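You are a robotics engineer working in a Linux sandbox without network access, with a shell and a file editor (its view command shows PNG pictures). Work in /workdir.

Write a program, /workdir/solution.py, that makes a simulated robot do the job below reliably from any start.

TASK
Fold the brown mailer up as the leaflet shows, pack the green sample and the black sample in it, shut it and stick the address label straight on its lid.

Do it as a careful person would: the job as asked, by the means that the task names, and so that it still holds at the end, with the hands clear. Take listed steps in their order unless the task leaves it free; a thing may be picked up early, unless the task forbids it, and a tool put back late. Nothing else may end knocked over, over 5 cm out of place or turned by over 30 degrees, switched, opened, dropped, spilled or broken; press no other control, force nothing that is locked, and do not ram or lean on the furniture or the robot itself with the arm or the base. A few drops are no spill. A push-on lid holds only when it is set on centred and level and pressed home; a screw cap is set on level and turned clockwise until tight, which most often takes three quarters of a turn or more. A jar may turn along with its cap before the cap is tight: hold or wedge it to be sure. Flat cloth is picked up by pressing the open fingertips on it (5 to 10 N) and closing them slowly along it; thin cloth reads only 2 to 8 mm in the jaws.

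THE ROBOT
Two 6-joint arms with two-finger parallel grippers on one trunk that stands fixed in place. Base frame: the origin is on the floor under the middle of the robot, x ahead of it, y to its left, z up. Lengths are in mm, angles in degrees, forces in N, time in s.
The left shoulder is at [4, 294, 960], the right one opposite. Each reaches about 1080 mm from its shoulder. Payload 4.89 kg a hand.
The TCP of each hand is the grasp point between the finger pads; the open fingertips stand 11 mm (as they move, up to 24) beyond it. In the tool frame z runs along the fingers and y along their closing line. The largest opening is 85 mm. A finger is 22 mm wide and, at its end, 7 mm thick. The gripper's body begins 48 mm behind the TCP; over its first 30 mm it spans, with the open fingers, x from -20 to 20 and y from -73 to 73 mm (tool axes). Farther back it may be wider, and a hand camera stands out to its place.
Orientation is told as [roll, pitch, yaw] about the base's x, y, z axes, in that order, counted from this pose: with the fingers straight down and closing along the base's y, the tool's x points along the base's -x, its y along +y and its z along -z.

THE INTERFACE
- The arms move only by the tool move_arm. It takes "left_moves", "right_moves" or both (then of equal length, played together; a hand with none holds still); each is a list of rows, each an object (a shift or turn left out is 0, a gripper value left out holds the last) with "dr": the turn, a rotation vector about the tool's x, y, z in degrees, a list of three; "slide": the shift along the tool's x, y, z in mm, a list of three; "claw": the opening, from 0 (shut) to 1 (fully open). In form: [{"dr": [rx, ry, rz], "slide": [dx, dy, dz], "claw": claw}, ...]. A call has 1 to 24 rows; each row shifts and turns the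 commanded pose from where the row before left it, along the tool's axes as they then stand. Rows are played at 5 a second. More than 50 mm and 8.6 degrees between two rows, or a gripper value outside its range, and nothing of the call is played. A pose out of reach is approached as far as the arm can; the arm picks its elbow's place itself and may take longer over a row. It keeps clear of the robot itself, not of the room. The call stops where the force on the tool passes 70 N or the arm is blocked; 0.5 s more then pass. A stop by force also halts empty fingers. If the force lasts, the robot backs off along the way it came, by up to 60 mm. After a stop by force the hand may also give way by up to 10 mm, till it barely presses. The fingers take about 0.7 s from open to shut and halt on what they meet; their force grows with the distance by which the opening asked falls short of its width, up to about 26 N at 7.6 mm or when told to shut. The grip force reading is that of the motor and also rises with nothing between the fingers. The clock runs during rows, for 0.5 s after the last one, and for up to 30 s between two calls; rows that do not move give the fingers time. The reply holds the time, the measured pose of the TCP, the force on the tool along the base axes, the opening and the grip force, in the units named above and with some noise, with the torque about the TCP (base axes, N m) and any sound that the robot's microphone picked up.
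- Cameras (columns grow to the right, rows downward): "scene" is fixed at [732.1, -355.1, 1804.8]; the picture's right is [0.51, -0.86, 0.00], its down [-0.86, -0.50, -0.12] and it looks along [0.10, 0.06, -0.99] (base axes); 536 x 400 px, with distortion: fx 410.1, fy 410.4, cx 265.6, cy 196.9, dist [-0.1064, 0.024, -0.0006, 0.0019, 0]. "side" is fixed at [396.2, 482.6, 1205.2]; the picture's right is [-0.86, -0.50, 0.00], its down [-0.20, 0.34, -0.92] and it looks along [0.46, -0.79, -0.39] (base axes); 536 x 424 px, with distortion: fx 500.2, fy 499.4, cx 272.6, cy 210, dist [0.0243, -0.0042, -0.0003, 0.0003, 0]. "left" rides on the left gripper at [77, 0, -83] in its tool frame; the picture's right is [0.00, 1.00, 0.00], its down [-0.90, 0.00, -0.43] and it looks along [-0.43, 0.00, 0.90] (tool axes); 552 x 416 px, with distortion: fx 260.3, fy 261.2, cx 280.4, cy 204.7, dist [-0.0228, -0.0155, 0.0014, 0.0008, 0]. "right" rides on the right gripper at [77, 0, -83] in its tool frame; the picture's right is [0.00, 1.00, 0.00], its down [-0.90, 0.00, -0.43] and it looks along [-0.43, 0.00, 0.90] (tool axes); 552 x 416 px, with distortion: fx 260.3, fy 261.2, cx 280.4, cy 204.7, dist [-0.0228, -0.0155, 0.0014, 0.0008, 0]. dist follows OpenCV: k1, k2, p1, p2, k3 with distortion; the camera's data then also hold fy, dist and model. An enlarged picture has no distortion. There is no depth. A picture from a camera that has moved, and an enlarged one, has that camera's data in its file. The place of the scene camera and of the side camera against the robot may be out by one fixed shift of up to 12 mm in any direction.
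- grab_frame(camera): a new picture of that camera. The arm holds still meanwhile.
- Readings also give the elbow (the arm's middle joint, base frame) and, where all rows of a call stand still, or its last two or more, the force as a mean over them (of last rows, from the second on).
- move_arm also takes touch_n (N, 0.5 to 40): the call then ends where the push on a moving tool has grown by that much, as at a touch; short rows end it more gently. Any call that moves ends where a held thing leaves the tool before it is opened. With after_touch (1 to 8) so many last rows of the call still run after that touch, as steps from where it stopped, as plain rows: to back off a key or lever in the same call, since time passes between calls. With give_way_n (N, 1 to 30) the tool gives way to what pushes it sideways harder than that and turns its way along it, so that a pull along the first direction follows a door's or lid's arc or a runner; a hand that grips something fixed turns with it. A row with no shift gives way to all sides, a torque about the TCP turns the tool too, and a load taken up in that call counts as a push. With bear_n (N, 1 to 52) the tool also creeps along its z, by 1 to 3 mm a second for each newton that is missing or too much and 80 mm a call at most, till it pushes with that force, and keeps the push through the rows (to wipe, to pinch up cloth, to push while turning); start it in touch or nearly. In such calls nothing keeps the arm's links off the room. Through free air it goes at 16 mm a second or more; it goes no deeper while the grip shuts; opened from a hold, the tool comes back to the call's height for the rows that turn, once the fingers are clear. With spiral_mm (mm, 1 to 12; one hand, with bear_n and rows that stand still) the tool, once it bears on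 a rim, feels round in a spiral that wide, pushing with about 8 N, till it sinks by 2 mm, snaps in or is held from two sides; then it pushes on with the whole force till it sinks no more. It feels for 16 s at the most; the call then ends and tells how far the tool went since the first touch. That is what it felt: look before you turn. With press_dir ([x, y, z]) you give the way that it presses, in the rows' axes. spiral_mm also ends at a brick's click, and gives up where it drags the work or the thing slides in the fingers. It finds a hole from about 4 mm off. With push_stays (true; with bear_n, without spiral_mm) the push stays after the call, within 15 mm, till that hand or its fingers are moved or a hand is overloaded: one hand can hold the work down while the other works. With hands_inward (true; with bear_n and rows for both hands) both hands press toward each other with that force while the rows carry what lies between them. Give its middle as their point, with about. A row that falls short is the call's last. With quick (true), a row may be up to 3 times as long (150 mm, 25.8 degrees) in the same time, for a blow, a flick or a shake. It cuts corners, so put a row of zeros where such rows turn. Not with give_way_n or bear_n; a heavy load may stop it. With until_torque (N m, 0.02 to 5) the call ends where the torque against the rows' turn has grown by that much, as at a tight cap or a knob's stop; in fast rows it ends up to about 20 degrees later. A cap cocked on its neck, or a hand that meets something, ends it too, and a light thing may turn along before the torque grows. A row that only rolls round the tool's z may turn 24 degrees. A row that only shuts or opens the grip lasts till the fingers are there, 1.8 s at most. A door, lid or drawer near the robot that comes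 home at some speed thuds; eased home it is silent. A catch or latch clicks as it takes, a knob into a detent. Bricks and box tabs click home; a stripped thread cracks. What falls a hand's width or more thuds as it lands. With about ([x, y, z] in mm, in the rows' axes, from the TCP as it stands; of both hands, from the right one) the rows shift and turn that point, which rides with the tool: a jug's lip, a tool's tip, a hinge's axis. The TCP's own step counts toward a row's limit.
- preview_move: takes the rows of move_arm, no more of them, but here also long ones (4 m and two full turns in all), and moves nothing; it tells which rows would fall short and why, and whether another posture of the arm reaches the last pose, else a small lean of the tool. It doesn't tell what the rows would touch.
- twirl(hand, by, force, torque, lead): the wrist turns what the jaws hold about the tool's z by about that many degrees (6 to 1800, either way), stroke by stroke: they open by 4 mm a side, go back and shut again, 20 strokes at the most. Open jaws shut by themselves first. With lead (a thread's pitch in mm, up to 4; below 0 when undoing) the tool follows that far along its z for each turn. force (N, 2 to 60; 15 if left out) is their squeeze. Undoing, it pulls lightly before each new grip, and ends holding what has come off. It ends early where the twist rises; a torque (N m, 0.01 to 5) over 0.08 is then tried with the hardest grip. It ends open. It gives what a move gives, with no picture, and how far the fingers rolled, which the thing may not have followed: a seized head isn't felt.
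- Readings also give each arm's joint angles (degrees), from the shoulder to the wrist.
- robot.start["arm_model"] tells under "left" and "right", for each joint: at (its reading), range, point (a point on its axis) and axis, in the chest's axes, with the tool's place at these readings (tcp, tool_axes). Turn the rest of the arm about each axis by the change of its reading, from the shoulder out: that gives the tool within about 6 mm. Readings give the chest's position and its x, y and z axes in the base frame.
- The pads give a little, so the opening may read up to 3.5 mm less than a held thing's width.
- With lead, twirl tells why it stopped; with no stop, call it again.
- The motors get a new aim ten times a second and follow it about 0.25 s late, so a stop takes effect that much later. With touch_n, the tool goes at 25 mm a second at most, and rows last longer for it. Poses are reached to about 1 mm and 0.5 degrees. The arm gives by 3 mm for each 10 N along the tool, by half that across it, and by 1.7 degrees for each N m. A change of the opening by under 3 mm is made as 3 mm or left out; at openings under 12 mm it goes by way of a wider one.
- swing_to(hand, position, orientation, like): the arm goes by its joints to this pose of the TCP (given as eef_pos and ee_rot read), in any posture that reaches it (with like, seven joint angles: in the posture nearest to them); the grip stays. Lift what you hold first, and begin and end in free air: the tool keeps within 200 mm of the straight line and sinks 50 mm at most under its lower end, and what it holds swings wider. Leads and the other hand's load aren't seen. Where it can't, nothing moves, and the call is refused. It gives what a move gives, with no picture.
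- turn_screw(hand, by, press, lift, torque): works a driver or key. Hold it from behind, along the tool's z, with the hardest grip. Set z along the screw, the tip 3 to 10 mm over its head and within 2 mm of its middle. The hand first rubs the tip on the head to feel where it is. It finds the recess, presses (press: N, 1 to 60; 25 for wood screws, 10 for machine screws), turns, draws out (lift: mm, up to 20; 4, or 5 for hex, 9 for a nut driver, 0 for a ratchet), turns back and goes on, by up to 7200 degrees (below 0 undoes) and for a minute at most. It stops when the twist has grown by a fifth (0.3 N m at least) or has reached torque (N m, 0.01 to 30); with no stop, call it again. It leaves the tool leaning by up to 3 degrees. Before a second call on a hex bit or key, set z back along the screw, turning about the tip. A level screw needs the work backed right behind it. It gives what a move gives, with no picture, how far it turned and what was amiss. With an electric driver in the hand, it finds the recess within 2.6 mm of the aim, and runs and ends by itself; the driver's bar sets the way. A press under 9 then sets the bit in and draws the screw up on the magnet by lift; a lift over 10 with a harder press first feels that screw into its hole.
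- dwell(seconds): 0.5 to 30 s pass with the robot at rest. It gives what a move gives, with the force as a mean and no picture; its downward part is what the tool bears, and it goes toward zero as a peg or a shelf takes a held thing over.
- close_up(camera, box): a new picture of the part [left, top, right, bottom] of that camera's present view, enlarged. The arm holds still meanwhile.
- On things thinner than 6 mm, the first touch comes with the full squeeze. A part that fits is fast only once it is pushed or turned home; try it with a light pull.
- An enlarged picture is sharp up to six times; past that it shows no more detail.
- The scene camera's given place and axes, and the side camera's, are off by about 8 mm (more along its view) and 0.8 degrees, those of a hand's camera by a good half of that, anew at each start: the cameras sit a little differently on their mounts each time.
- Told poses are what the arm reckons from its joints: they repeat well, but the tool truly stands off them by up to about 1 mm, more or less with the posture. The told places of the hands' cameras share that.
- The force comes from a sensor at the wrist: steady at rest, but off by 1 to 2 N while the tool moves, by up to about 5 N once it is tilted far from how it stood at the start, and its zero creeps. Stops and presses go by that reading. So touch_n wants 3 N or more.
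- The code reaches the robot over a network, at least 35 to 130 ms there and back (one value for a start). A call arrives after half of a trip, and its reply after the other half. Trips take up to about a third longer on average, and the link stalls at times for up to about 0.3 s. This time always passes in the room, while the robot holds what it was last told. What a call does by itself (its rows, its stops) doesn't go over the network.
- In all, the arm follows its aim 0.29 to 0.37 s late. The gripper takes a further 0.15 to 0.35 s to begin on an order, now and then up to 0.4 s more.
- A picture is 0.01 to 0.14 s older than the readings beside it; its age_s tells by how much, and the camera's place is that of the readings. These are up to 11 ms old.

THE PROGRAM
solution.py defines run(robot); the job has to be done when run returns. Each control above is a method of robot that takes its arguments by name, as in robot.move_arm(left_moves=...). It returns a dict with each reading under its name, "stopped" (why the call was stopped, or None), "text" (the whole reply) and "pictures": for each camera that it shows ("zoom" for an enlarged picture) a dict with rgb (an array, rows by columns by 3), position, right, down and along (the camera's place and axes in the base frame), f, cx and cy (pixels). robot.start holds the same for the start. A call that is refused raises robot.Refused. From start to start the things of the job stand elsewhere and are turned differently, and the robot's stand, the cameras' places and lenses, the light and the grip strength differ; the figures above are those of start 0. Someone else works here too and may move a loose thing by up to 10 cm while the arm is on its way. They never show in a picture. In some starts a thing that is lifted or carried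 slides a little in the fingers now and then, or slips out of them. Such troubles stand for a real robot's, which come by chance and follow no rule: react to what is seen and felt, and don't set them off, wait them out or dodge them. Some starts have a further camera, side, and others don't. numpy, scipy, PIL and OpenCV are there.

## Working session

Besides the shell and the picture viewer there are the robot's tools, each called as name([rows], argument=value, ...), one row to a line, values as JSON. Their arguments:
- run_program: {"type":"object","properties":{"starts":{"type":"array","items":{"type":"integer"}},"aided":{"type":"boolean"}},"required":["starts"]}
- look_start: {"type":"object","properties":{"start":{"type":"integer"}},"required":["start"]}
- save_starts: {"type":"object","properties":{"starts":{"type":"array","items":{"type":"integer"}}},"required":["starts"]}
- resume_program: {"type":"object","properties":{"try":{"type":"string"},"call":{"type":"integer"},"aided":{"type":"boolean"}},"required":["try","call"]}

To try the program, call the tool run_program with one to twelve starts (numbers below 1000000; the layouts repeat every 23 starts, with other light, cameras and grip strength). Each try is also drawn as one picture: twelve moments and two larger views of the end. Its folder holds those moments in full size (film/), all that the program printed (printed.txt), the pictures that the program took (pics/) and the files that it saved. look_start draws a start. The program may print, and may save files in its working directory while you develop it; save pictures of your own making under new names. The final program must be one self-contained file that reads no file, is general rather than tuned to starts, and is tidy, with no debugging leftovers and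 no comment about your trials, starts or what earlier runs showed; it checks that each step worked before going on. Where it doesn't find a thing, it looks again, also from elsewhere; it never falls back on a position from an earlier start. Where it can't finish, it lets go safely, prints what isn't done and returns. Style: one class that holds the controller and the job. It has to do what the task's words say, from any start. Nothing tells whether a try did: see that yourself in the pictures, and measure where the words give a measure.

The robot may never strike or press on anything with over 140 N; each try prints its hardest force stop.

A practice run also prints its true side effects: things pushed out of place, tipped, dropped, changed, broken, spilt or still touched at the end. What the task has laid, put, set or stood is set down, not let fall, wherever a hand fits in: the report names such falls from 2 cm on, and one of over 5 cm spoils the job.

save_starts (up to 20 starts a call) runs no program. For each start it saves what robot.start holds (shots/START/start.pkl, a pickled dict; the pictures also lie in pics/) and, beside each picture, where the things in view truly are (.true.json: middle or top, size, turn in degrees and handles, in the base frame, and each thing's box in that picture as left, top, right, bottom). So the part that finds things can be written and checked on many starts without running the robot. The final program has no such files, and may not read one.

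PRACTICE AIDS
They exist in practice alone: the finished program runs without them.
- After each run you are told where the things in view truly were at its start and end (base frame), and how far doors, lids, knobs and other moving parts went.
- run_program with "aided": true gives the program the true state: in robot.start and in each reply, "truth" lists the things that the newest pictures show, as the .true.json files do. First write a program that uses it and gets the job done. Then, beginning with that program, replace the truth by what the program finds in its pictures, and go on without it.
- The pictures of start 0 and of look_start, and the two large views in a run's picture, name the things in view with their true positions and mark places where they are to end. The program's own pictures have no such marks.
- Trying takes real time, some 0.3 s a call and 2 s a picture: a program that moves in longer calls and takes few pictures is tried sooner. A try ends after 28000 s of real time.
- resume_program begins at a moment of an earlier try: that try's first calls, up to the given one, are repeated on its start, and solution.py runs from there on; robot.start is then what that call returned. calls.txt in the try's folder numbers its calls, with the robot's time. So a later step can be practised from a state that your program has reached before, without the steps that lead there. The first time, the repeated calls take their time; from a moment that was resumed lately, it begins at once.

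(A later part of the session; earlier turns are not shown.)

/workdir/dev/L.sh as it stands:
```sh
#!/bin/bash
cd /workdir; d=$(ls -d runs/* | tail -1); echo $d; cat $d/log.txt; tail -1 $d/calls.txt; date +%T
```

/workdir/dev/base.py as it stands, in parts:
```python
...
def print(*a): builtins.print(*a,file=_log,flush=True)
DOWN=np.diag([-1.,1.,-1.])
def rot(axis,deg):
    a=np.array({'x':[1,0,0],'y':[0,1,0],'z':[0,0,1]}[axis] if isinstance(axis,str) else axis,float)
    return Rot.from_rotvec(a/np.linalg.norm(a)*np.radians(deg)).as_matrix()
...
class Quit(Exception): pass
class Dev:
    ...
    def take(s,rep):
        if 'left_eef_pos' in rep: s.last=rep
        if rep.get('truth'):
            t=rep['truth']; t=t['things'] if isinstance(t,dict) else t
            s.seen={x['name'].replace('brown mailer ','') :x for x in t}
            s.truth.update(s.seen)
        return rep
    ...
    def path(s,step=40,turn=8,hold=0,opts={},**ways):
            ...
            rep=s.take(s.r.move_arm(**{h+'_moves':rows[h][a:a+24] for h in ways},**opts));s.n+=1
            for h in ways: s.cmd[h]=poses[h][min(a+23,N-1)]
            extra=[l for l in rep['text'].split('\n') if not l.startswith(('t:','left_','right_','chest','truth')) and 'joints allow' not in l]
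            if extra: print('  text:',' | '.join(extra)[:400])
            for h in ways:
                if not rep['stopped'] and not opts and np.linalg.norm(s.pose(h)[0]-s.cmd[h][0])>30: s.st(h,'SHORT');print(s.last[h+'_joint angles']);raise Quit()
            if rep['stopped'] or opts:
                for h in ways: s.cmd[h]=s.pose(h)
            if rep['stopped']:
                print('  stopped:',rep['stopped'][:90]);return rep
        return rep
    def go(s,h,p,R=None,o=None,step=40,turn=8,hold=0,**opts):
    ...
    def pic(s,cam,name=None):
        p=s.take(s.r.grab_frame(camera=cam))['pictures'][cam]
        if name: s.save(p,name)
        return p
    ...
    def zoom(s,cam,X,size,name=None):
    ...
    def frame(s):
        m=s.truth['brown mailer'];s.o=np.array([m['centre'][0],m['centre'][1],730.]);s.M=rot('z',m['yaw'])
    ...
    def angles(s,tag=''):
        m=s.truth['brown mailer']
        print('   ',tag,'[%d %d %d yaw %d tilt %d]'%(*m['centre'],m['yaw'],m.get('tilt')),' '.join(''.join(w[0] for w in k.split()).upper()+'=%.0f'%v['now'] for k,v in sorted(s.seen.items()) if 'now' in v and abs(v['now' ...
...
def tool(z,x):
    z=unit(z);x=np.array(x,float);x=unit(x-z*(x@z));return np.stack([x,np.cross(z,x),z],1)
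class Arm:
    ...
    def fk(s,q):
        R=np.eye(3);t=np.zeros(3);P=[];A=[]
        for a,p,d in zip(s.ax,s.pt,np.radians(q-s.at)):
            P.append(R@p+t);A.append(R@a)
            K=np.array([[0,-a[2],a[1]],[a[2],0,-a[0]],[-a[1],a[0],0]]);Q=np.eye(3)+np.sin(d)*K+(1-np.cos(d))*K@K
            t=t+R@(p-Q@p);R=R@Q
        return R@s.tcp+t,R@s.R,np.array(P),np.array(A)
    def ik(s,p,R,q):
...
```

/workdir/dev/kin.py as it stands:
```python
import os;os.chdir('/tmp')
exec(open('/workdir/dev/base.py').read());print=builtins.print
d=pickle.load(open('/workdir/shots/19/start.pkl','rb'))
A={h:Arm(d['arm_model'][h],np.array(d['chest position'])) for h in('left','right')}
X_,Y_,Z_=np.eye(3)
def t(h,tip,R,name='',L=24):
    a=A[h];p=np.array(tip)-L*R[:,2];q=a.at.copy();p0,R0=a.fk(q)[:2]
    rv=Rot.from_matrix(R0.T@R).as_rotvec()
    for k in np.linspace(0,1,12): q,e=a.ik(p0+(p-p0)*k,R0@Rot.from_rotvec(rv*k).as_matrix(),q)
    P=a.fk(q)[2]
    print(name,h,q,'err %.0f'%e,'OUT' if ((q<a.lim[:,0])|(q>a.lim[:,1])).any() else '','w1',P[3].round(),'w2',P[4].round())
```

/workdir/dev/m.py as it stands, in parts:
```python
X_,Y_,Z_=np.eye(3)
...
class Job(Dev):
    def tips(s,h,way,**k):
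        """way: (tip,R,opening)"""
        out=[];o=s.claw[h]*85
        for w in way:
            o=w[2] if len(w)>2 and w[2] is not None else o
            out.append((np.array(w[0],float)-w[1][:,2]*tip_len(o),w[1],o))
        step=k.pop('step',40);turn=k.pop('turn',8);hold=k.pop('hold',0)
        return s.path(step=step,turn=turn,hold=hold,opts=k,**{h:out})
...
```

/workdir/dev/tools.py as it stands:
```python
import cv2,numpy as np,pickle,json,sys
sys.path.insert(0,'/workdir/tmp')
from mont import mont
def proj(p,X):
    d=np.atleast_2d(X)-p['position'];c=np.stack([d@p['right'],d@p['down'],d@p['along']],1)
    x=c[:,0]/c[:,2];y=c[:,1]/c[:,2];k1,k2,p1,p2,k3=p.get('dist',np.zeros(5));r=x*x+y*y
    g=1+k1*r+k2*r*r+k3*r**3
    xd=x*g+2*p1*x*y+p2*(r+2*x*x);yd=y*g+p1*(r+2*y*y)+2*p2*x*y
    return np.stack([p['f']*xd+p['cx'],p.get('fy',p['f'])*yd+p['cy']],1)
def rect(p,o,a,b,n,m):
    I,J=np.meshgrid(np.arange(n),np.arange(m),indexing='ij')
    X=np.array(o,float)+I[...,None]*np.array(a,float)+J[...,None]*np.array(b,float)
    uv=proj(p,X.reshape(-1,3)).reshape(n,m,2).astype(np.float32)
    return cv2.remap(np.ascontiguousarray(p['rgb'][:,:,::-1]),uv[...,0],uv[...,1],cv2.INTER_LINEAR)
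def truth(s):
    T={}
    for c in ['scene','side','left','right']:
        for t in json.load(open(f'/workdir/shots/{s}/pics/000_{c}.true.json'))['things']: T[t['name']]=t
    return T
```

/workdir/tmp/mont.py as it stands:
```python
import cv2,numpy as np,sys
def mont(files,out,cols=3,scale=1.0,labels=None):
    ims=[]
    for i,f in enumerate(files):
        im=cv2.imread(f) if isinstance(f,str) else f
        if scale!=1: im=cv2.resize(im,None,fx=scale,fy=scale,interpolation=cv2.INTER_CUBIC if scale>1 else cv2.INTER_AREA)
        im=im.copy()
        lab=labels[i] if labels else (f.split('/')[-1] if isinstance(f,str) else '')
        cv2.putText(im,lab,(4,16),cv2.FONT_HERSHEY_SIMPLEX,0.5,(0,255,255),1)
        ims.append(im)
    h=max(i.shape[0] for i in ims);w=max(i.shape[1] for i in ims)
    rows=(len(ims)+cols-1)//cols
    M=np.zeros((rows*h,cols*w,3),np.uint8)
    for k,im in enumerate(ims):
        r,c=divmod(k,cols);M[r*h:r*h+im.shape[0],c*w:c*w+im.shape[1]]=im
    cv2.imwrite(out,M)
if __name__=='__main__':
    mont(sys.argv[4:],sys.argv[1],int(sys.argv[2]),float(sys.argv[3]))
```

View /tmp/m.png

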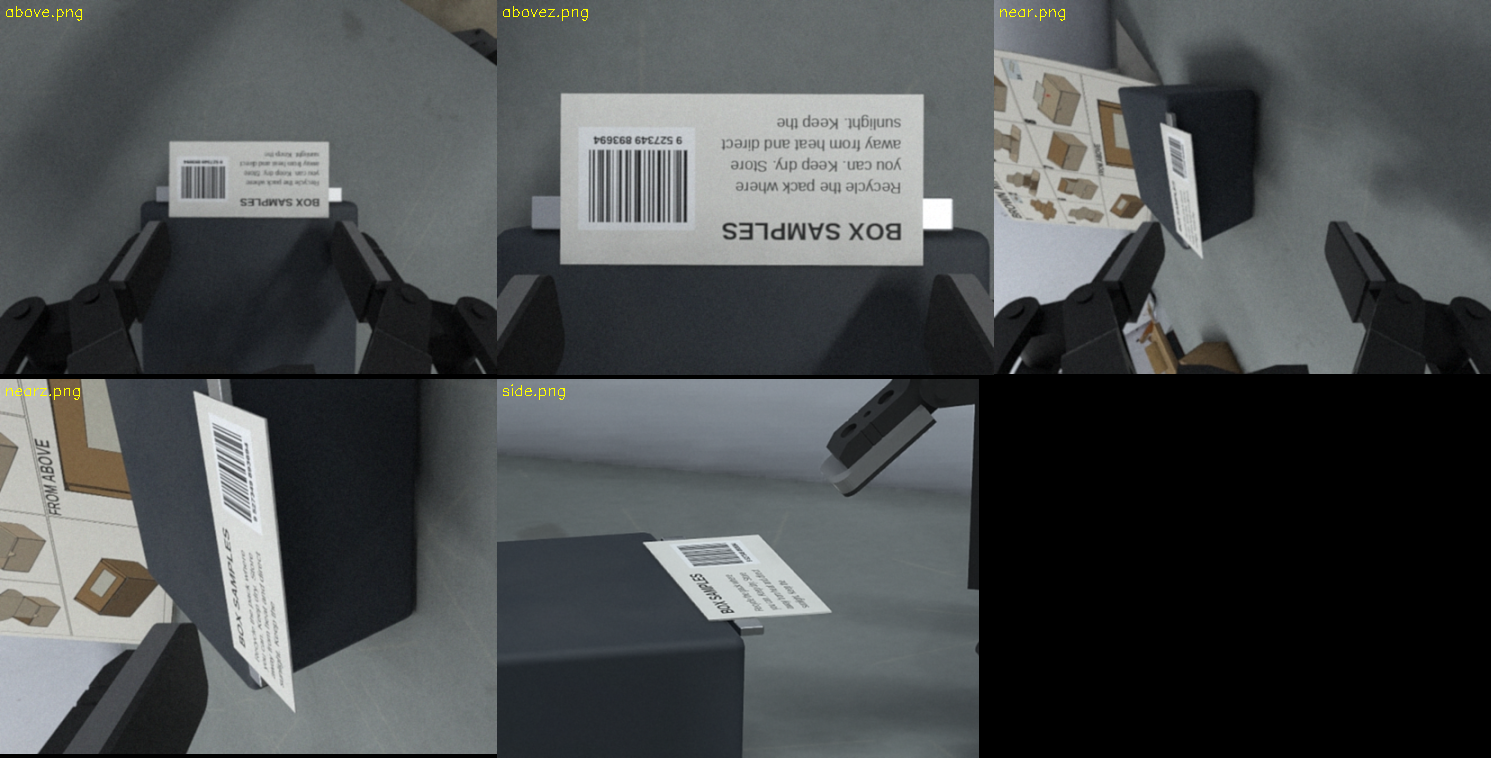

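```bash
cd /workdir; cat > /tmp/k.py <<'E'
exec(open('/workdir/dev/kin.py').read())
import sys;sys.path.insert(0,'/workdir/dev')
from tools import truth
for st in range(23):
    T=truth(st);l=T.get('address label')
    if not l: print(st,'no label');continue
    Q=rot('z',l['yaw']+90);c=np.array(l['centre'])
    for a in (62,):
        R=Q@rot('y',-a)@tool(-Z_,-Y_);t('right',c+Q@np.array([-40,0,10]),R,'%2d %s %4d'%(st,c,l['yaw']))
E
python3 /tmp/k.py
cat >> dev/m.py <<'E'
    def peel(s,pitch=28,bite=10):
        h='right';l=s.truth['address label'];c=np.array(l['centre'],float);c[2]=805.5;Q=rot('z',l['yaw']+90);A=Q[:,0]
        R=Q@rot('y',pitch-90)@tool(-Z_,-Y_);G=c-A*(20-bite)
        s.tips(h,[(G-A*50+Z_*70,R,26),(G-A*30+Z_*2,R,26)]);s.tips(h,[(G+Z_*2,R)],step=10,hold=1);s.zoom('side',c,140,'a');s.pic(h,'ah')
        s.tips(h,[(G+Z_*2,R,12),(G+Z_*2,R,0)],hold=6);s.st(h,'pinch');s.zoom('side',c,140,'b');s.pic(h,'bh');print(s.seen.get('address label'))
        s.tips(h,[(G+Z_*10+A*1,R)],step=3,hold=1);s.st(h,'up');s.zoom('side',c,140,'c');s.pic(h,'ch');print(s.seen.get('address label'))
        s.tips(h,[(G+Z_*25,R)],step=3,hold=1);s.st(h,'up');s.zoom('side',c,140,'d');s.pic(h,'dh');print(s.seen.get('address label'))
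        s.tips(h,[(G+Z_*70-A*40,R)],step=15,hold=1);s.st(h,'up');s.zoom('side',c+Z_*60-A*40,140,'e');s.pic(h,'eh');print(s.seen.get('address label'))
E
cat > dev/r.py <<'E'
def run(robot):
    s=Job(robot);s.pic('scene');s.frame();s.angles()
    s.peel()
E
cat dev/base.py dev/m.py dev/r.py > solution.py
```

```text
 0 [ 939. -631.  806.]  -89 right [ -31.7   58.    89.   204.7   61.5 -106.8] err 0  w1 [ 552. -716.  856.] w2 [ 619. -608.  856.]
 1 [ 852. -631.  806.]  -58 right [ -44.2   51.9   93.4  169.5   31.  -152.4] err 0  w1 [ 465. -804.  900.] w2 [ 553. -713.  900.]
 2 [ 672. -696.  806.]  -67 right [ -61.7   39.2  119.8  168.9   28.4 -168.8] err 0  w1 [ 260. -777.  924.] w2 [ 372. -717.  924.]
 3 [ 792. -656.  806.] -122 right [-25.6  50.8 112.6 225.3  95.7 -87. ] err 0  w1 [ 461. -604.  853.] w2 [ 516. -490.  853.]
 4 [ 849. -677.  806.]  -78 right [ -43.9   53.2   98.9  198.6   43.  -124.7] err 0  w1 [ 442. -778.  868.] w2 [ 530. -687.  868.]
 5 [ 797. -633.  806.] -121 right [-23.5  50.8 112.7 225.3  96.7 -86.4] err 0  w1 [ 467. -589.  853.] w2 [ 518. -473.  853.]
 6 [ 827. -690.  806.]  -67 right [ -48.4   51.6   97.   179.5   33.2 -144.4] err 0  w1 [ 422. -817.  889.] w2 [ 517. -733.  889.]
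 7 [ 754. -678.  806.] -103 right [ -41.3   48.9  119.7  227.5   65.2 -104.2] err 0  w1 [ 363. -677.  855.] w2 [ 447. -582.  855.]
 8 [ 788. -587.  806.]  -75 right [ -42.2   48.1  114.7  208.3   42.1 -126. ] err 0  w1 [ 385. -705.  869.] w2 [ 470. -611.  870.]
 9 [ 812. -618.  806.]  -74 right [ -43.2   49.7  108.3  202.    40.7 -128.2] err 0  w1 [ 408. -737.  871.] w2 [ 495. -645.  872.]
10 [ 855. -661.  806.] -113 right [-27.7  53.4 103.6 218.9  85.8 -92.2] err 0  w1 [ 501. -644.  853.] w2 [ 560. -532.  853.]
11 [ 742. -653.  806.]  -73 right [ -51.6   45.6  116.7  196.7   34.7 -140.2] err 0  w1 [ 328. -748.  884.] w2 [ 428. -669.  884.]
12 [ 854. -602.  806.] -127 right [-15.1  54.  101.1 215.3 109.2 -79.3] err 0  w1 [ 553. -546.  854.] w2 [ 586. -424.  854.]
13 [ 869. -633.  806.] -115 right [-23.5  54.  101.7 217.7  91.4 -89.3] err 0  w1 [ 526. -615.  853.] w2 [ 577. -498.  853.]
14 [ 848. -677.  806.]  -72 right [ -45.3   53.1   96.8  190.    37.9 -133.1] err 0  w1 [ 442. -797.  876.] w2 [ 533. -708.  876.]
15 [ 760. -758.  806.]  -73 right [ -56.6   48.7  103.6  180.3   32.1 -147.8] err 0  w1 [ 342. -835.  894.] w2 [ 448. -765.  894.]
16 [ 773. -638.  806.]  -88 right [ -43.2   48.6  117.2  218.8   51.2 -115.3] err 0  w1 [ 367. -699.  861.] w2 [ 454. -606.  861.]
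17 [ 836. -619.  806.] -122 right [-19.8  52.6 106.  220.1 100.7 -84.2] err 0  w1 [ 515. -577.  853.] w2 [ 558. -457.  853.]
18 [ 728. -676.  806.]  -61 right [ -55.7   42.4  110.8  163.    28.4 -168.9] err 0  w1 [ 327. -799.  924.] w2 [ 432. -728.  924.]
19 [ 809. -570.  806.]  -59 right [ -42.7   47.7  106.3  181.8   32.  -148.1] err 0  w1 [ 422. -745.  894.] w2 [ 508. -652.  894.]
20 [ 788. -671.  806.]  -68 right [ -49.9   48.3  105.8  184.3   32.9 -145.2] err 0  w1 [ 380. -790.  890.] w2 [ 477. -708.  890.]
21 [ 886. -549.  806.] -112 right [-16.2  54.2 101.1 217.2  95.2 -87.2] err 0  w1 [ 550. -555.  853.] w2 [ 586. -433.  853.]
22 [ 666. -687.  806.] -110 right [ -46.7   47.5  132.5  239.3   66.7 -103.3] err 0  w1 [ 280. -643.  855.] w2 [ 372. -556.  855.]
```

resume_program(try="runs/027_start19", call=266, aided=true)

```text
start 19: the program ran to its end; ended at 551 s after 18 calls; force stops 0; side effects: ml label is still touched; picture: runs/029_start19/film.png
truly, at the start (base frame, mm): brown mailer middle [732.0, -298.0, 731.0], turned 67.0 degrees; green sample middle [799.0, 75.0, 738.0], turned 1.0 degrees; brown mailer inside top [729.0, -297.0, 733.0], turned 67.0 degrees; black sample middle [932.0, 37.0, 738.0], turned 160.0 degrees; address label middle [809.0, -570.0, 806.0], turned -59.0 degrees; brown mailer left lid wing middle [567.0, -329.0, 731.0], turned to 0.0 degrees (shut 90.0, open 0.0); brown mailer left back ear middle [630.0, -361.0, 731.0], turned to 0.0 degrees (shut 90.0, open 0.0); brown mailer left inner wall middle [662.0, -462.0, 731.0], turned to -0.0 degrees (shut 90.0, open 0.0); brown mailer tuck flap middle [543.0, -217.0, 731.0], turned to -0.0 degrees (shut 90.0, open 0.0); brown mailer left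 wall top middle [675.0, -432.0, 731.0], turned to -0.0 degrees (shut 90.0, open 0.0); brown mailer lid middle [603.0, -243.0, 731.0], turned to -0.0 degrees (shut 90.0, open 0.0); brown mailer left outer wall middle [688.0, -402.0, 731.0], turned to -0.0 degrees (shut 90.0, open 0.0); brown mailer back wall middle [667.0, -270.0, 731.0], turned to -0.0 degrees (shut 90.0, open 0.0); brown mailer left front ear middle [757.0, -415.0, 731.0], turned to -0.0 degrees (shut 90.0, open 0.0); brown mailer right lid wing middle [641.0, -158.0, 731.0], turned to 0.0 degrees (shut 90.0, open 0.0); brown mailer right back ear middle [707.0, -181.0, 731.0], turned to 0.0 degrees (shut 90.0, open 0.0)
truly, at the end (base frame, mm): address label middle [776.0, -590.0, 863.0], turned -60.0 degrees; label feeder middle [800.0, -576.0, 795.0], turned -60.0 degrees; brown mailer left wall top middle [671.0, -73.0, 791.0], turned to 82.1 degrees (shut 90.0, open 0.0); brown mailer left outer wall middle [672.0, -70.0, 761.0], turned to 89.6 degrees (shut 90.0, open 0.0); brown mailer left inner wall middle [671.0, -77.0, 763.0], turned to 97.1 degrees (shut 90.0, open 0.0); brown mailer left lid wing middle [673.0, -83.0, 768.0], turned to 94.8 degrees (shut 90.0, open 0.0); brown mailer right wall top middle [655.0, -233.0, 791.0], turned to 84.8 degrees (shut 90.0, open 0.0); brown mailer right outer wall middle [655.0, -236.0, 761.0], turned to 89.5 degrees (shut 90.0, open 0.0); brown mailer right inner wall middle [655.0, -229.0, 762.0], turned to 94.5 degrees (shut 90.0, open 0.0); brown mailer right lid wing middle [658.0, -224.0, 768.0], turned to 93.2 degrees (shut 90.0, open 0.0); brown mailer front wall middle [621.0, -149.0, 761.0], turned to 89.2 degrees (shut 90.0, open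 0.0); brown mailer tuck flap middle [624.0, -149.0, 761.0], turned to 88.1 degrees (shut 90.0, open 0.0); brown mailer lid middle [663.0, -153.0, 789.0], turned to 91.5 degrees (shut 90.0, open 0.0)
truly, parts that move: brown mailer left lid wing turns from 90 (shut) to 0 (open) degrees: 0 at the start, 0 to 94.8 on the way, 94.8 at the end; brown mailer left back ear turns from 90 (shut) to 0 (open) degrees: 0 at the start, 0 to 0 on the way, 0 at the end; brown mailer left inner wall turns from 90 (shut) to 0 (open) degrees: -0 at the start, -0 to 97.1 on the way, 97.1 at the end; brown mailer tuck flap turns from 90 (shut) to 0 (open) degrees: -0 at the start, -0 to 88.1 on the way, 88.1 at the end; brown mailer left wall top turns from 90 (shut) to 0 (open) degrees: -0 at the start, -0 to 82.1 on the way, 82.1 at the end; brown mailer lid turns from 90 (shut) to 0 (open) degrees: -0 at the start, -0 to 91.5 on the way, 91.5 at the end; brown mailer left outer wall turns from 90 (shut) to 0 (open) degrees: -0 at the start, -0 to 89.6 on the way, 89.6 at the end; brown mailer back wall turns from 90 (shut) to 0 (open) degrees: -0 at the start, -0 to 91.2 on the way, 91.2 at the end
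```

```bash
cd /workdir; dev/L.sh | sed -E 's/ (L|R)(BE|FE|IW|OW|WT)=[0-9]+//g'; cd $(ls -d runs/* | tail -1); python3 ../../tmp/mont.py /tmp/m.png 5 0.6 a.png b.png c.png d.png e.png ah.png bh.png ch.png dh.png eh.png
```

```text
runs/029_start19
     [663 -153 731 yaw -96 tilt 0] BW=91 FW=89 LLW=95 L=92 RLW=93 TF=88
pinch t 545.1 r err [-1.1 -1.  -1.7] F [-1.6 -1.   2.5] o 3.2
{'name': 'address label', 'centre': [810.0, -570.0, 807.0], 'size': [85.0, 40.0, 0.0], 'yaw': -59.0, 'tilt': 1, 'foot_top_z': [806.0, 807.0]}
up t 546.8 r err [ 1.7  0.9 -2.4] F [ 4.8  1.  -6.5] o 2.9
{'name': 'address label', 'centre': [814.0, -568.0, 813.0], 'size': [85.0, 40.0, 0.0], 'yaw': -59.0, 'tilt': 4, 'foot_top_z': [812.0, 815.0]}
up t 549.1 r err [ 2.5  2.5 -4.6] F [  7.5   4.  -10.2] o 2.0
{'name': 'address label', 'centre': [814.0, -567.0, 824.0], 'size': [85.0, 40.0, 0.0], 'yaw': -60.0, 'tilt': 9, 'foot_top_z': [821.0, 828.0]}
up t 551.1 r err [ 1.   0.7 -3.1] F [  4.3   2.3 -14. ] o 1.2
{'name': 'address label', 'centre': [776.0, -590.0, 863.0], 'size': [85.0, 40.0, 0.0], 'yaw': -60.0, 'tilt': 36, 'foot_top_z': [851.0, 875.0]}
284 551.3 s grab_frame
18:57:00
```

View /tmp/m.png

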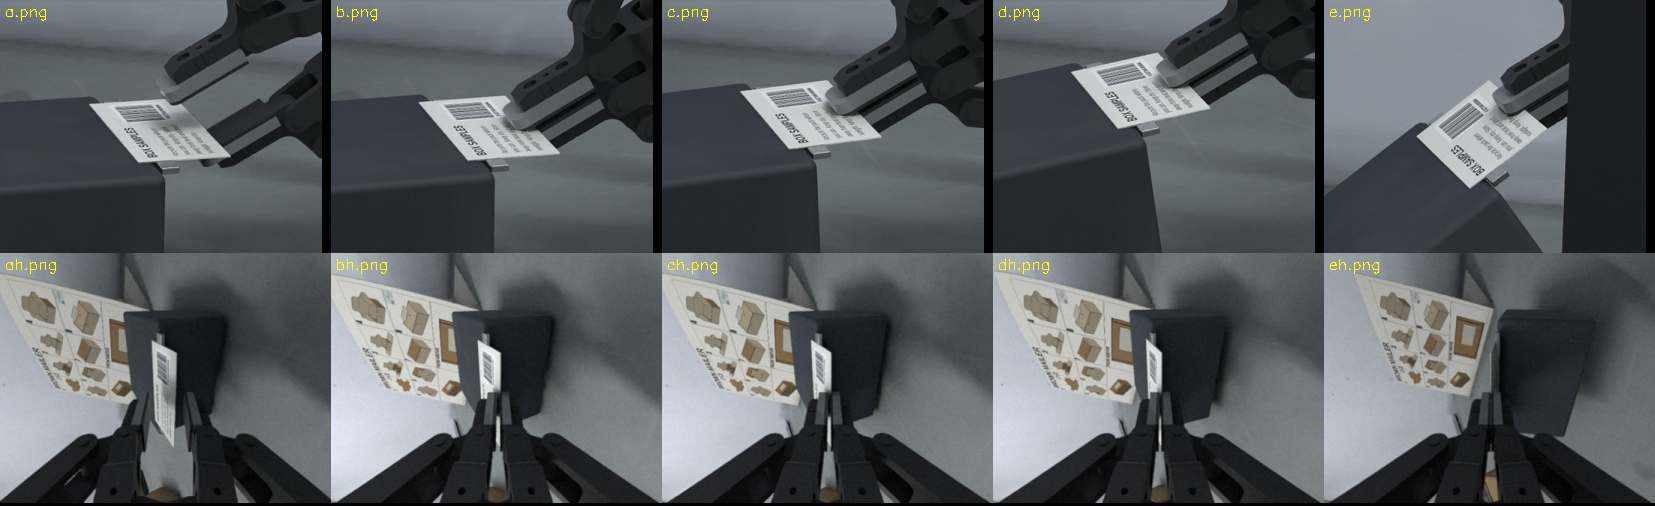

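```bash
cd /workdir
python3 - <<'E'
s=open('dev/m.py').read()
i=s.index("    def peel(s,pitch")
s=s[:i]+'''    def peel(s,pitch=0,bite=12):
        h='right';l=s.truth['address label'];c=np.array(l['centre'],float);c[2]=805.5;Q=rot('z',l['yaw']+90);A=Q[:,0]
        R=Q@rot('y',pitch-90)@tool(-Z_,-Y_);G=c-A*(20-bite)
        def show(t): s.st(h,t);s.zoom('side',c,140,t);s.pic(h,t+'h');print('   ',s.last[h+'_moment'],[(s.seen[k]['centre'],s.seen[k]['tilt']) for k in('address label','label feeder') if k in s.seen])
        s.tips(h,[(G-A*50+Z_*70,R,26),(G-A*30,R,26)]);s.tips(h,[(G,R)],step=10,hold=2);show('a');print(s.last[h+'_joint angles'])
        s.tips(h,[(G,R,12),(G,R,0)],hold=6);show('b')
        for d in (1,2,4,7,12,25):
            s.tips(h,[(G-A*d,R)],step=2,hold=2);show('p%d'%d)
'''
open('dev/m.py','w').write(s)
E
cat dev/base.py dev/m.py dev/r.py > solution.py
```

```text
(no output)
```

resume_program(try="runs/027_start19", call=266, aided=true)

```text
start 19: the program ran to its end; ended at 560 s after 27 calls; force stops 0; side effects: none; picture: runs/030_start19/film.png
truly, at the start (base frame, mm): brown mailer middle [732.0, -298.0, 731.0], turned 67.0 degrees; green sample middle [799.0, 75.0, 738.0], turned 1.0 degrees; brown mailer inside top [729.0, -297.0, 733.0], turned 67.0 degrees; black sample middle [932.0, 37.0, 738.0], turned 160.0 degrees; address label middle [809.0, -570.0, 806.0], turned -59.0 degrees; brown mailer left lid wing middle [567.0, -329.0, 731.0], turned to 0.0 degrees (shut 90.0, open 0.0); brown mailer left back ear middle [630.0, -361.0, 731.0], turned to 0.0 degrees (shut 90.0, open 0.0); brown mailer left inner wall middle [662.0, -462.0, 731.0], turned to -0.0 degrees (shut 90.0, open 0.0); brown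 mailer tuck flap middle [543.0, -217.0, 731.0], turned to -0.0 degrees (shut 90.0, open 0.0); brown mailer left wall top middle [675.0, -432.0, 731.0], turned to -0.0 degrees (shut 90.0, open 0.0); brown mailer lid middle [603.0, -243.0, 731.0], turned to -0.0 degrees (shut 90.0, open 0.0); brown mailer left outer wall middle [688.0, -402.0, 731.0], turned to -0.0 degrees (shut 90.0, open 0.0); brown mailer back wall middle [667.0, -270.0, 731.0], turned to -0.0 degrees (shut 90.0, open 0.0); brown mailer left front ear middle [757.0, -415.0, 731.0], turned to -0.0 degrees (shut 90.0, open 0.0); brown mailer right lid wing middle [641.0, -158.0, 731.0], turned to 0.0 degrees (shut 90.0, open 0.0); brown mailer right back ear middle [707.0, -181.0, 731.0], turned to 0.0 degrees (shut 90.0, open 0.0)
truly, at the end (base frame, mm): address label middle [809.0, -570.0, 806.0], turned -59.0 degrees; label feeder middle [864.0, -538.0, 767.0], turned -59.0 degrees; brown mailer left wall top middle [671.0, -73.0, 791.0], turned to 82.1 degrees (shut 90.0, open 0.0); brown mailer left outer wall middle [672.0, -70.0, 761.0], turned to 89.6 degrees (shut 90.0, open 0.0); brown mailer right outer wall middle [655.0, -236.0, 761.0], turned to 89.5 degrees (shut 90.0, open 0.0); brown mailer right wall top middle [655.0, -233.0, 791.0], turned to 84.8 degrees (shut 90.0, open 0.0); brown mailer left inner wall middle [671.0, -77.0, 763.0], turned to 97.1 degrees (shut 90.0, open 0.0); brown mailer left lid wing middle [673.0, -83.0, 768.0], turned to 94.8 degrees (shut 90.0, open 0.0); brown mailer right inner wall middle [655.0, -229.0, 762.0], turned to 94.5 degrees (shut 90.0, open 0.0); brown mailer right lid wing middle [658.0, -224.0, 768.0], turned to 93.2 degrees (shut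 90.0, open 0.0); brown mailer front wall middle [621.0, -149.0, 761.0], turned to 89.2 degrees (shut 90.0, open 0.0); brown mailer tuck flap middle [624.0, -149.0, 761.0], turned to 88.1 degrees (shut 90.0, open 0.0); brown mailer lid middle [663.0, -153.0, 789.0], turned to 91.5 degrees (shut 90.0, open 0.0); brown mailer back wall middle [704.0, -157.0, 761.0], turned to 91.2 degrees (shut 90.0, open 0.0); mailer leaflet middle [1100.0, -312.0, 863.0], turned -91.0 degrees
truly, parts that move: brown mailer left lid wing turns from 90 (shut) to 0 (open) degrees: 0 at the start, 0 to 94.8 on the way, 94.8 at the end; brown mailer left back ear turns from 90 (shut) to 0 (open) degrees: 0 at the start, 0 to 0 on the way, 0 at the end; brown mailer left inner wall turns from 90 (shut) to 0 (open) degrees: -0 at the start, -0 to 97.1 on the way, 97.1 at the end; brown mailer tuck flap turns from 90 (shut) to 0 (open) degrees: -0 at the start, -0 to 88.1 on the way, 88.1 at the end; brown mailer left wall top turns from 90 (shut) to 0 (open) degrees: -0 at the start, -0 to 82.1 on the way, 82.1 at the end; brown mailer lid turns from 90 (shut) to 0 (open) degrees: -0 at the start, -0 to 91.5 on the way, 91.5 at the end; brown mailer left outer wall turns from 90 (shut) to 0 (open) degrees: -0 at the start, -0 to 89.6 on the way, 89.6 at the end; brown mailer back wall turns from 90 (shut) to 0 (open) degrees: -0 at the start, -0 to 91.2 on the way, 91.2 at the end
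```

```bash
cd /workdir; dev/L.sh | sed -E 's/ (L|R)(BE|FE|IW|OW|WT)=[0-9]+//g'; cd $(ls -d runs/* | tail -1); python3 ../../tmp/mont.py /tmp/m.png 4 0.6 a.png b.png p7.png p25.png ah.png bh.png p7h.png p25h.png
```

```text
runs/030_start19
     [663 -153 731 yaw -96 tilt 0] BW=91 FW=89 LLW=95 L=92 RLW=93 TF=88
  text: the right forearm leant on something, up to 70 N | hardest press of base, trunk or arm so far: 70 N | stops so far: 1 | stopped in row 5 (right hand): the arm was blocked (forearm on something outside); the commanded pose is now the measured one
  stopped: stopped in row 5 (right hand): the arm was blocked (forearm on something outside); the com
a t 542.2 r err [0. 0. 0.] F [-1.7 -0.2  3.6] o 25.5
    [-0.33, 0.54, -0.07] [([809.0, -570.0, 806.0], 0), ([864.0, -538.0, 767.0], 0)]
[-43.9, 75.8, 0.0, 80.4, 245.1, 15.4, -91.0]
  text: the right forearm leant on something, up to 73 N | hardest press of base, trunk or arm so far: 72 N | stops so far: 2 | stopped in row 2 (right hand): the arm was blocked (forearm on something outside); the commanded pose is now the measured one
  stopped: stopped in row 2 (right hand): the arm was blocked (forearm on something outside); the com
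b t 543.5 r err [0. 0. 0.] F [-2.4  0.   3.8] o 0.0
    [-0.34, 0.55, -0.13] [([809.0, -570.0, 806.0], 0), ([864.0, -538.0, 767.0], 0)]
  text: the right forearm leant on something, up to 80 N | hardest press of base, trunk or arm so far: 79 N | stops so far: 3 | stopped in row 4 (right hand): the arm was blocked (forearm on something outside); the commanded pose is now the measured one
  stopped: stopped in row 4 (right hand): the arm was blocked (forearm on something outside); the com
p1 t 545.1 r err [0. 0. 0.] F [1.4 0.8 3. ] o 0.0
    [-0.28, 0.47, 0.0] [([809.0, -570.0, 806.0], 0), ([864.0, -538.0, 767.0], 0)]
  text: the right forearm leant on something, up to 81 N | hardest press of base, trunk or arm so far: 81 N | stops so far: 4 | stopped in row 6 (right hand): the arm was blocked (forearm on something outside); the commanded pose is now the measured one
  stopped: stopped in row 6 (right hand): the arm was blocked (forearm on something outside); the com
p2 t 547.6 r err [0. 0. 0.] F [0.6 1.  3.1] o 0.0
    [-0.27, 0.48, -0.09] [([809.0, -570.0, 806.0], 0), ([864.0, -538.0, 767.0], 0)]
  text: the right forearm leant on something, up to 80 N | hardest press of base, trunk or arm so far: 81 N | stops so far: 5 | stopped in row 12 (right hand): the arm was blocked (forearm on something outside); the commanded pose is now the measured one
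  stopped: stopped in row 12 (right hand): the arm was blocked (forearm on something outside); the co
p4 t 551.6 r err [0. 0. 0.] F [1.  0.5 3.1] o 0.0
    [-0.27, 0.48, 0.0] [([809.0, -570.0, 806.0], 0), ([864.0, -538.0, 767.0], 0)]
  text: the right forearm leant on something, up to 80 N | hardest press of base, trunk or arm so far: 81 N | stops so far: 6 | stopped in row 10 (right hand): the arm was blocked (forearm on something outside); the commanded pose is now the measured one
  stopped: stopped in row 10 (right hand): the arm was blocked (forearm on something outside); the co
p7 t 554.2 r err [0. 0. 0.] F [2.6 0.3 3.4] o 0.0
    [-0.31, 0.5, 0.11] [([809.0, -570.0, 806.0], 0), ([864.0, -538.0, 767.0], 0)]
  text: the right forearm leant on something, up to 70 N | hardest press of base, trunk or arm so far: 81 N | stops so far: 6
p12 t 557.0 r err [-11.8  -2.5  -2.8] F [1.  0.3 3.4] o 0.0
    [-0.33, 0.52, 0.03] [([809.0, -570.0, 806.0], 0), ([864.0, -538.0, 767.0], 0)]
  text: hardest press of base, trunk or arm so far: 81 N | stops so far: 6
p25 t 559.7 r err [-11.3  -2.3  -2.8] F [1.4 0.2 3.1] o 0.0
    [-0.29, 0.49, 0.06] [([809.0, -570.0, 806.0], 0), ([864.0, -538.0, 767.0], 0)]
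293 559.8 s grab_frame
18:58:33
```

View /tmp/m.png

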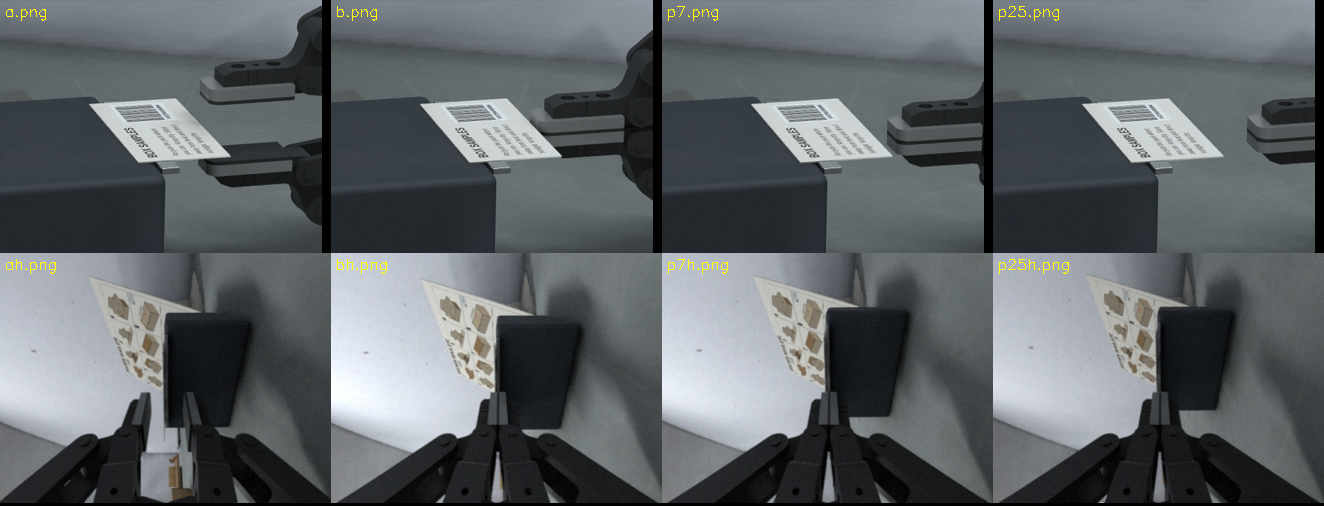

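```bash
cd /workdir
cat > /tmp/k.py <<'E'
exec(open('/workdir/dev/kin.py').read())
import sys;sys.path.insert(0,'/workdir/dev')
from tools import truth
a=A['right'];print(a.pt,a.ax,a.at,a.tcp,a.lim)
for st in range(23):
    T=truth(st);l=T.get('address label')
    c=np.array(l['centre']);out=''
    for az in (0,-30):
        Q=rot('z',l['yaw']+90+az)
        R=Q@rot('y',-90)@tool(-Z_,Y_);p=c+Q@np.array([-32,0,0])
        q,e=a.ik(p,R,[-40,40,110,60,-50,90]);P=a.fk(q)[2]
        out+=' %s %.0f w1 %s'%(q.round(),e,P[3].round())
    print('%2d %4d'%(st,l['yaw']),out)
E
python3 /tmp/k.py
```

```text
[[  60.1 -420.1  960. ]
 [ 106.  -289.9  960. ]
 [ -40.9 -377.1 1370.6]
 [ 311.2 -501.1 1251.2]
 [ 353.4 -381.4 1251.2]
 [ 447.8 -414.6 1151.3]] [[ 0.   0.   1. ]
 [ 0.3  0.9  0. ]
 [ 0.3  0.9  0. ]
 [-0.3 -0.9  0. ]
 [-0.9  0.3 -0. ]
 [ 0.  -0.  -1. ]] [-19.4 -14.9 122.7 107.8  90.  -19.4] [ 448.  -414.7 1009.2] [[-170.  170.]
 [ -95.  112.]
 [   2.  164.]
 [ -66.  273.]
 [-170.  170.]
 [-175.  175.]]
 0  -89  [-32.  57.  79.  46. -57. -90.] 0 w1 [ 598. -744.  906.] [ -19.   57.   79.   46. -100.  -90.] 0 w1 [ 658. -618.  906.]
 1  -58  [-44.  59.  74.  44. -14. -90.] 0 w1 [ 531. -867.  906.] [-37.  50.  96.  56. -51. -90.] 0 w1 [ 502. -742.  906.]
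 2  -67  [-62.  48. 103.  61.  -5. -89.] 0 w1 [ 307. -862.  906.] [-54.  41. 122.  73. -43. -90.] 0 w1 [ 297. -736.  906.]
 3 -122  [-26.  46. 106.  62. -96. -90.] 0 w1 [ 505. -625.  906.] [ -12.   54.   87.   51. -140.  -90.] 0 w1 [ 636. -538.  906.]
 4  -78  [-44.  54.  86.  51. -34. -90.] 0 w1 [ 493. -826.  906.] [-32.  50.  97.  57. -76. -90.] 0 w1 [ 521. -700.  906.]
 5 -121  [-23.  46. 106.  62. -98. -90.] 0 w1 [ 512. -608.  906.] [ -10.   54.   87.   51. -141.  -90.] 0 w1 [ 642. -518.  906.]
 6  -67  [-48.  57.  80.  47. -19. -90.] 0 w1 [ 480. -881.  906.] [-40.  49.  98.  58. -57. -90.] 0 w1 [ 474. -754.  906.]
 7 -103  [-41.  44. 113.  67. -62. -90.] 0 w1 [ 403. -712.  906.] [ -24.   46.  108.   63. -109.  -90.] 0 w1 [ 502. -607.  906.]
 8  -75  [-42.  47. 104.  61. -33. -90.] 0 w1 [ 438. -752.  906.] [-28.  44. 112.  66. -77. -90.] 0 w1 [ 463. -628.  906.]
 9  -74  [-43.  50.  96.  56. -31. -90.] 0 w1 [ 462. -786.  906.] [-31.  46. 107.  63. -73. -90.] 0 w1 [ 481. -661.  906.]
10 -113  [-28.  50.  96.  56. -85. -90.] 0 w1 [ 544. -666.  906.] [ -14.   56.   82.   48. -129.  -90.] 0 w1 [ 659. -565.  906.]
11  -73  [-52.  47. 103.  61. -21. -90.] 0 w1 [ 380. -812.  906.] [-40.  43. 116.  69. -63. -90.] 0 w1 [ 394. -689.  906.]
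12 -127  [ -15.   51.   93.   55. -112.  -90.] 0 w1 [ 602. -559.  906.] [  -5.   62.   68.   40. -152.  -90.] 0 w1 [ 735. -476.  906.]
13 -115  [-23.  51.  94.  55. -92. -90.] 0 w1 [ 570. -634.  906.] [ -11.   58.   77.   45. -134.  -90.] 0 w1 [ 688. -533.  906.]
14  -72  [-45.  56.  82.  48. -27. -90.] 0 w1 [ 497. -851.  906.] [-35.  50.  97.  57. -67. -90.] 0 w1 [ 507. -724.  906.]
15  -73  [-56.  54.  87.  51. -17. -90.] 0 w1 [ 392. -908.  906.] [-48.  47. 105.  62. -55. -90.] 0 w1 [ 399. -782.  906.]
16  -88  [-43.  46. 108.  64. -45. -90.] 0 w1 [ 412. -740.  906.] [-27.  45. 111.  66. -91. -90.] 0 w1 [ 473. -622.  906.]
17 -122  [ -20.   49.   99.   58. -102.  -90.] 0 w1 [ 561. -593.  906.] [  -8.   58.   78.   46. -144.  -90.] 0 w1 [ 690. -503.  906.]
18  -61  [-56.  52.  93.  55.  -5. -89.] 0 w1 [ 383. -879.  906.] [-49.  44. 113.  67. -42. -90.] 0 w1 [ 358. -754.  906.]
19  -59  [-43.  53.  90.  53. -16. -90.] 0 w1 [ 488. -804.  906.] [-34.  46. 107.  63. -55. -90.] 0 w1 [ 465. -680.  906.]
20  -68  [-50.  53.  90.  53. -18. -90.] 0 w1 [ 437. -855.  906.] [-40.  46. 107.  63. -58. -90.] 0 w1 [ 434. -729.  906.]
21 -112  [-16.  51.  94.  55. -96. -90.] 0 w1 [ 597. -568.  906.] [  -4.   59.   74.   44. -138.  -90.] 0 w1 [ 708. -460.  906.]
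22 -110  [-47.  40. 126.  76. -63. -90.] 0 w1 [ 316. -680.  906.] [ -26.   42.  119.   71. -114.  -90.] 0 w1 [ 435. -591.  906.]
```

```bash
cd /workdir; python3 - <<'E'
s=open('dev/m.py').read()
i=s.index("    def peel(s,pitch")
s=s[:i]+'''    def swing(s,h,p,R,seed):
        a=Arm(s.r.start['arm_model'][h],np.array(s.r.start['chest position'])) if 'arm_model' in s.r.start else None
        q=a.ik(p,R,seed)[0] if a else np.array(seed,float)
        rep=s.take(s.r.swing_to(hand=h,position=list(map(float,p)),orientation=Rot.from_matrix(R@DOWN).as_euler('xyz',degrees=True).tolist(),like=np.insert(q,2,0).tolist()))
        s.cmd[h]=(np.array(p,float),R);s.st(h,'swung');print(q,s.last[h+'_joint angles'],rep['stopped'])
    def peel(s,pitch=0,bite=12):
        h='right';l=s.truth['address label'];c=np.array(l['centre'],float);c[2]=805.5;Q=rot('z',l['yaw']+90);A=Q[:,0]
        R=Q@rot('y',pitch-90)@tool(-Z_,Y_);G=c-A*(20-bite)
        def show(t): s.st(h,t);s.zoom('side',c,140,t);s.pic(h,t+'h');print('   ',s.last[h+'_moment'],[(s.seen[k]['centre'],s.seen[k]['tilt']) for k in('address label','label feeder') if k in s.seen])
        s.swing(h,G-A*100+Z_*150,R,[-40,40,110,60,-50,-90])
        s.tips(h,[(G-A*50+Z_*50,R,26),(G-A*30,R,26)]);s.tips(h,[(G,R)],step=10,hold=2);show('a');print(s.last[h+'_joint angles'])
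        s.tips(h,[(G,R,12),(G,R,0)],hold=6);show('b')
        for d in (1,2,4,7,12,25):
            s.tips(h,[(G-A*d,R)],step=2,hold=2);show('p%d'%d)
'''
open('dev/m.py','w').write(s)
s=open('dev/base.py').read()
s=s.replace("            if rep['stopped']:\n                print('  stopped:',rep['stopped'][:90]);return rep","            if rep['stopped']:\n                if 'blocked' in rep['stopped']: raise Quit()\n                return rep")
open('dev/base.py','w').write(s)
E
cat dev/base.py dev/m.py dev/r.py > solution.py
```

```text
(no output)
```

resume_program(try="runs/027_start19", call=266, aided=true)

```text
start 19: the program ran to its end; ended at 556 s after 28 calls; force stops 0; side effects: ml label is still touched; picture: runs/031_start19/film.png
truly, at the start (base frame, mm): brown mailer middle [732.0, -298.0, 731.0], turned 67.0 degrees; green sample middle [799.0, 75.0, 738.0], turned 1.0 degrees; brown mailer inside top [729.0, -297.0, 733.0], turned 67.0 degrees; black sample middle [932.0, 37.0, 738.0], turned 160.0 degrees; address label middle [809.0, -570.0, 806.0], turned -59.0 degrees; brown mailer left lid wing middle [567.0, -329.0, 731.0], turned to 0.0 degrees (shut 90.0, open 0.0); brown mailer left back ear middle [630.0, -361.0, 731.0], turned to 0.0 degrees (shut 90.0, open 0.0); brown mailer left inner wall middle [662.0, -462.0, 731.0], turned to -0.0 degrees (shut 90.0, open 0.0); brown mailer tuck flap middle [543.0, -217.0, 731.0], turned to -0.0 degrees (shut 90.0, open 0.0); brown mailer left wall top middle [675.0, -432.0, 731.0], turned to -0.0 degrees (shut 90.0, open 0.0); brown mailer lid middle [603.0, -243.0, 731.0], turned to -0.0 degrees (shut 90.0, open 0.0); brown mailer left outer wall middle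 [688.0, -402.0, 731.0], turned to -0.0 degrees (shut 90.0, open 0.0); brown mailer back wall middle [667.0, -270.0, 731.0], turned to -0.0 degrees (shut 90.0, open 0.0); brown mailer left front ear middle [757.0, -415.0, 731.0], turned to -0.0 degrees (shut 90.0, open 0.0); brown mailer right lid wing middle [641.0, -158.0, 731.0], turned to 0.0 degrees (shut 90.0, open 0.0); brown mailer right back ear middle [707.0, -181.0, 731.0], turned to 0.0 degrees (shut 90.0, open 0.0)
truly, at the end (base frame, mm): address label middle [793.0, -579.0, 805.0], turned -60.0 degrees; label feeder middle [848.0, -548.0, 768.0], turned -60.0 degrees; brown mailer left wall top middle [671.0, -73.0, 791.0], turned to 82.1 degrees (shut 90.0, open 0.0); brown mailer right outer wall middle [655.0, -236.0, 761.0], turned to 89.5 degrees (shut 90.0, open 0.0); brown mailer left outer wall middle [672.0, -70.0, 761.0], turned to 89.6 degrees (shut 90.0, open 0.0); brown mailer right wall top middle [655.0, -233.0, 791.0], turned to 84.8 degrees (shut 90.0, open 0.0); brown mailer left inner wall middle [671.0, -77.0, 763.0], turned to 97.1 degrees (shut 90.0, open 0.0); brown mailer right inner wall middle [655.0, -229.0, 762.0], turned to 94.5 degrees (shut 90.0, open 0.0); brown mailer left lid wing middle [673.0, -83.0, 768.0], turned to 94.8 degrees (shut 90.0, open 0.0); brown mailer right lid wing middle [658.0, -224.0, 768.0], turned to 93.2 degrees (shut 90.0, open 0.0); brown mailer front wall middle [621.0, -149.0, 761.0], turned to 89.2 degrees (shut 90.0, open 0.0); brown mailer tuck flap middle [624.0, -149.0, 761.0], turned to 88.1 degrees (shut 90.0, open 0.0); brown mailer lid middle [663.0, -153.0, 789.0], turned to 91.5 degrees (shut 90.0, open 0.0); mailer leaflet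 middle [1100.0, -312.0, 863.0], turned -91.0 degrees; brown mailer back wall middle [704.0, -157.0, 761.0], turned to 91.2 degrees (shut 90.0, open 0.0)
truly, parts that move: brown mailer left lid wing turns from 90 (shut) to 0 (open) degrees: 0 at the start, 0 to 94.8 on the way, 94.8 at the end; brown mailer left back ear turns from 90 (shut) to 0 (open) degrees: 0 at the start, 0 to 0 on the way, 0 at the end; brown mailer left inner wall turns from 90 (shut) to 0 (open) degrees: -0 at the start, -0 to 97.1 on the way, 97.1 at the end; brown mailer tuck flap turns from 90 (shut) to 0 (open) degrees: -0 at the start, -0 to 88.1 on the way, 88.1 at the end; brown mailer left wall top turns from 90 (shut) to 0 (open) degrees: -0 at the start, -0 to 82.1 on the way, 82.1 at the end; brown mailer lid turns from 90 (shut) to 0 (open) degrees: -0 at the start, -0 to 91.5 on the way, 91.5 at the end; brown mailer left outer wall turns from 90 (shut) to 0 (open) degrees: -0 at the start, -0 to 89.6 on the way, 89.6 at the end; brown mailer back wall turns from 90 (shut) to 0 (open) degrees: -0 at the start, -0 to 91.2 on the way, 91.2 at the end
```

```bash
cd /workdir; dev/L.sh | sed -E 's/ (L|R)(BE|FE|IW|OW|WT)=[0-9]+//g'; cd $(ls -d runs/* | tail -1); python3 ../../tmp/mont.py /tmp/m.png 4 0.6 a.png b.png p7.png p25.png ah.png bh.png p7h.png p25h.png
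```

```text
runs/031_start19
     [663 -153 731 yaw -96 tilt 0] BW=91 FW=89 LLW=95 L=92 RLW=93 TF=88
swung t 538.7 r err [ 0.7 -0.2  0.1] F [0.8 0.7 2.9] o 80.0
[-50.2  34.7  95.7  40.5  -8.8 -89.9] [-50.2, 34.8, 0.0, 95.7, 41.7, -8.5, -88.7] None
a t 542.2 r err [ 0.1  0.3 -0.2] F [0.9 0.7 3. ] o 26.4
    [-0.3, 0.48, -0.03] [([809.0, -570.0, 806.0], 0), ([864.0, -538.0, 767.0], 0)]
[-42.6, 52.7, 0.0, 90.3, 53.5, -16.5, -89.4]
b t 545.3 r err [0.3 0.3 0.8] F [0.7 0.2 6.8] o 0.3
    [-0.3, 0.48, 0.07] [([809.0, -570.0, 806.0], 0), ([863.0, -538.0, 767.0], 0)]
p1 t 546.8 r err [1.1 0.7 0.8] F [2.9 1.6 6.9] o 0.3
    [-0.27, 0.45, 0.0] [([809.0, -570.0, 806.0], 0), ([863.0, -538.0, 767.0], 0)]
p2 t 548.4 r err [1.9 1.3 0.8] F [4.9 4.6 7.5] o 0.3
    [-0.29, 0.47, -0.06] [([809.0, -570.0, 806.0], 0), ([863.0, -538.0, 767.0], 0)]
p4 t 549.8 r err [3.6 2.2 0.8] F [10.7  4.3  5.1] o 0.3
    [-0.29, 0.45, 0.1] [([809.0, -570.0, 806.0], 0), ([863.0, -538.0, 767.0], 0)]
p7 t 551.5 r err [5.  3.5 0.3] F [15.   6.8  4.6] o 0.3
    [-0.28, 0.47, 0.06] [([808.0, -571.0, 805.0], 1), ([863.0, -538.0, 768.0], 1)]
p12 t 553.4 r err [5.2 4.5 0.1] F [15.7  6.8  3.4] o 0.3
    [-0.24, 0.41, 0.1] [([805.0, -573.0, 805.0], 1), ([860.0, -541.0, 768.0], 1)]
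p25 t 556.1 r err [4.3 3.6 0.5] F [14.   7.6  5.7] o 0.3
    [-0.26, 0.47, 0.07] [([793.0, -579.0, 805.0], 0), ([848.0, -548.0, 768.0], 0)]
294 556.3 s grab_frame
19:00:28
```

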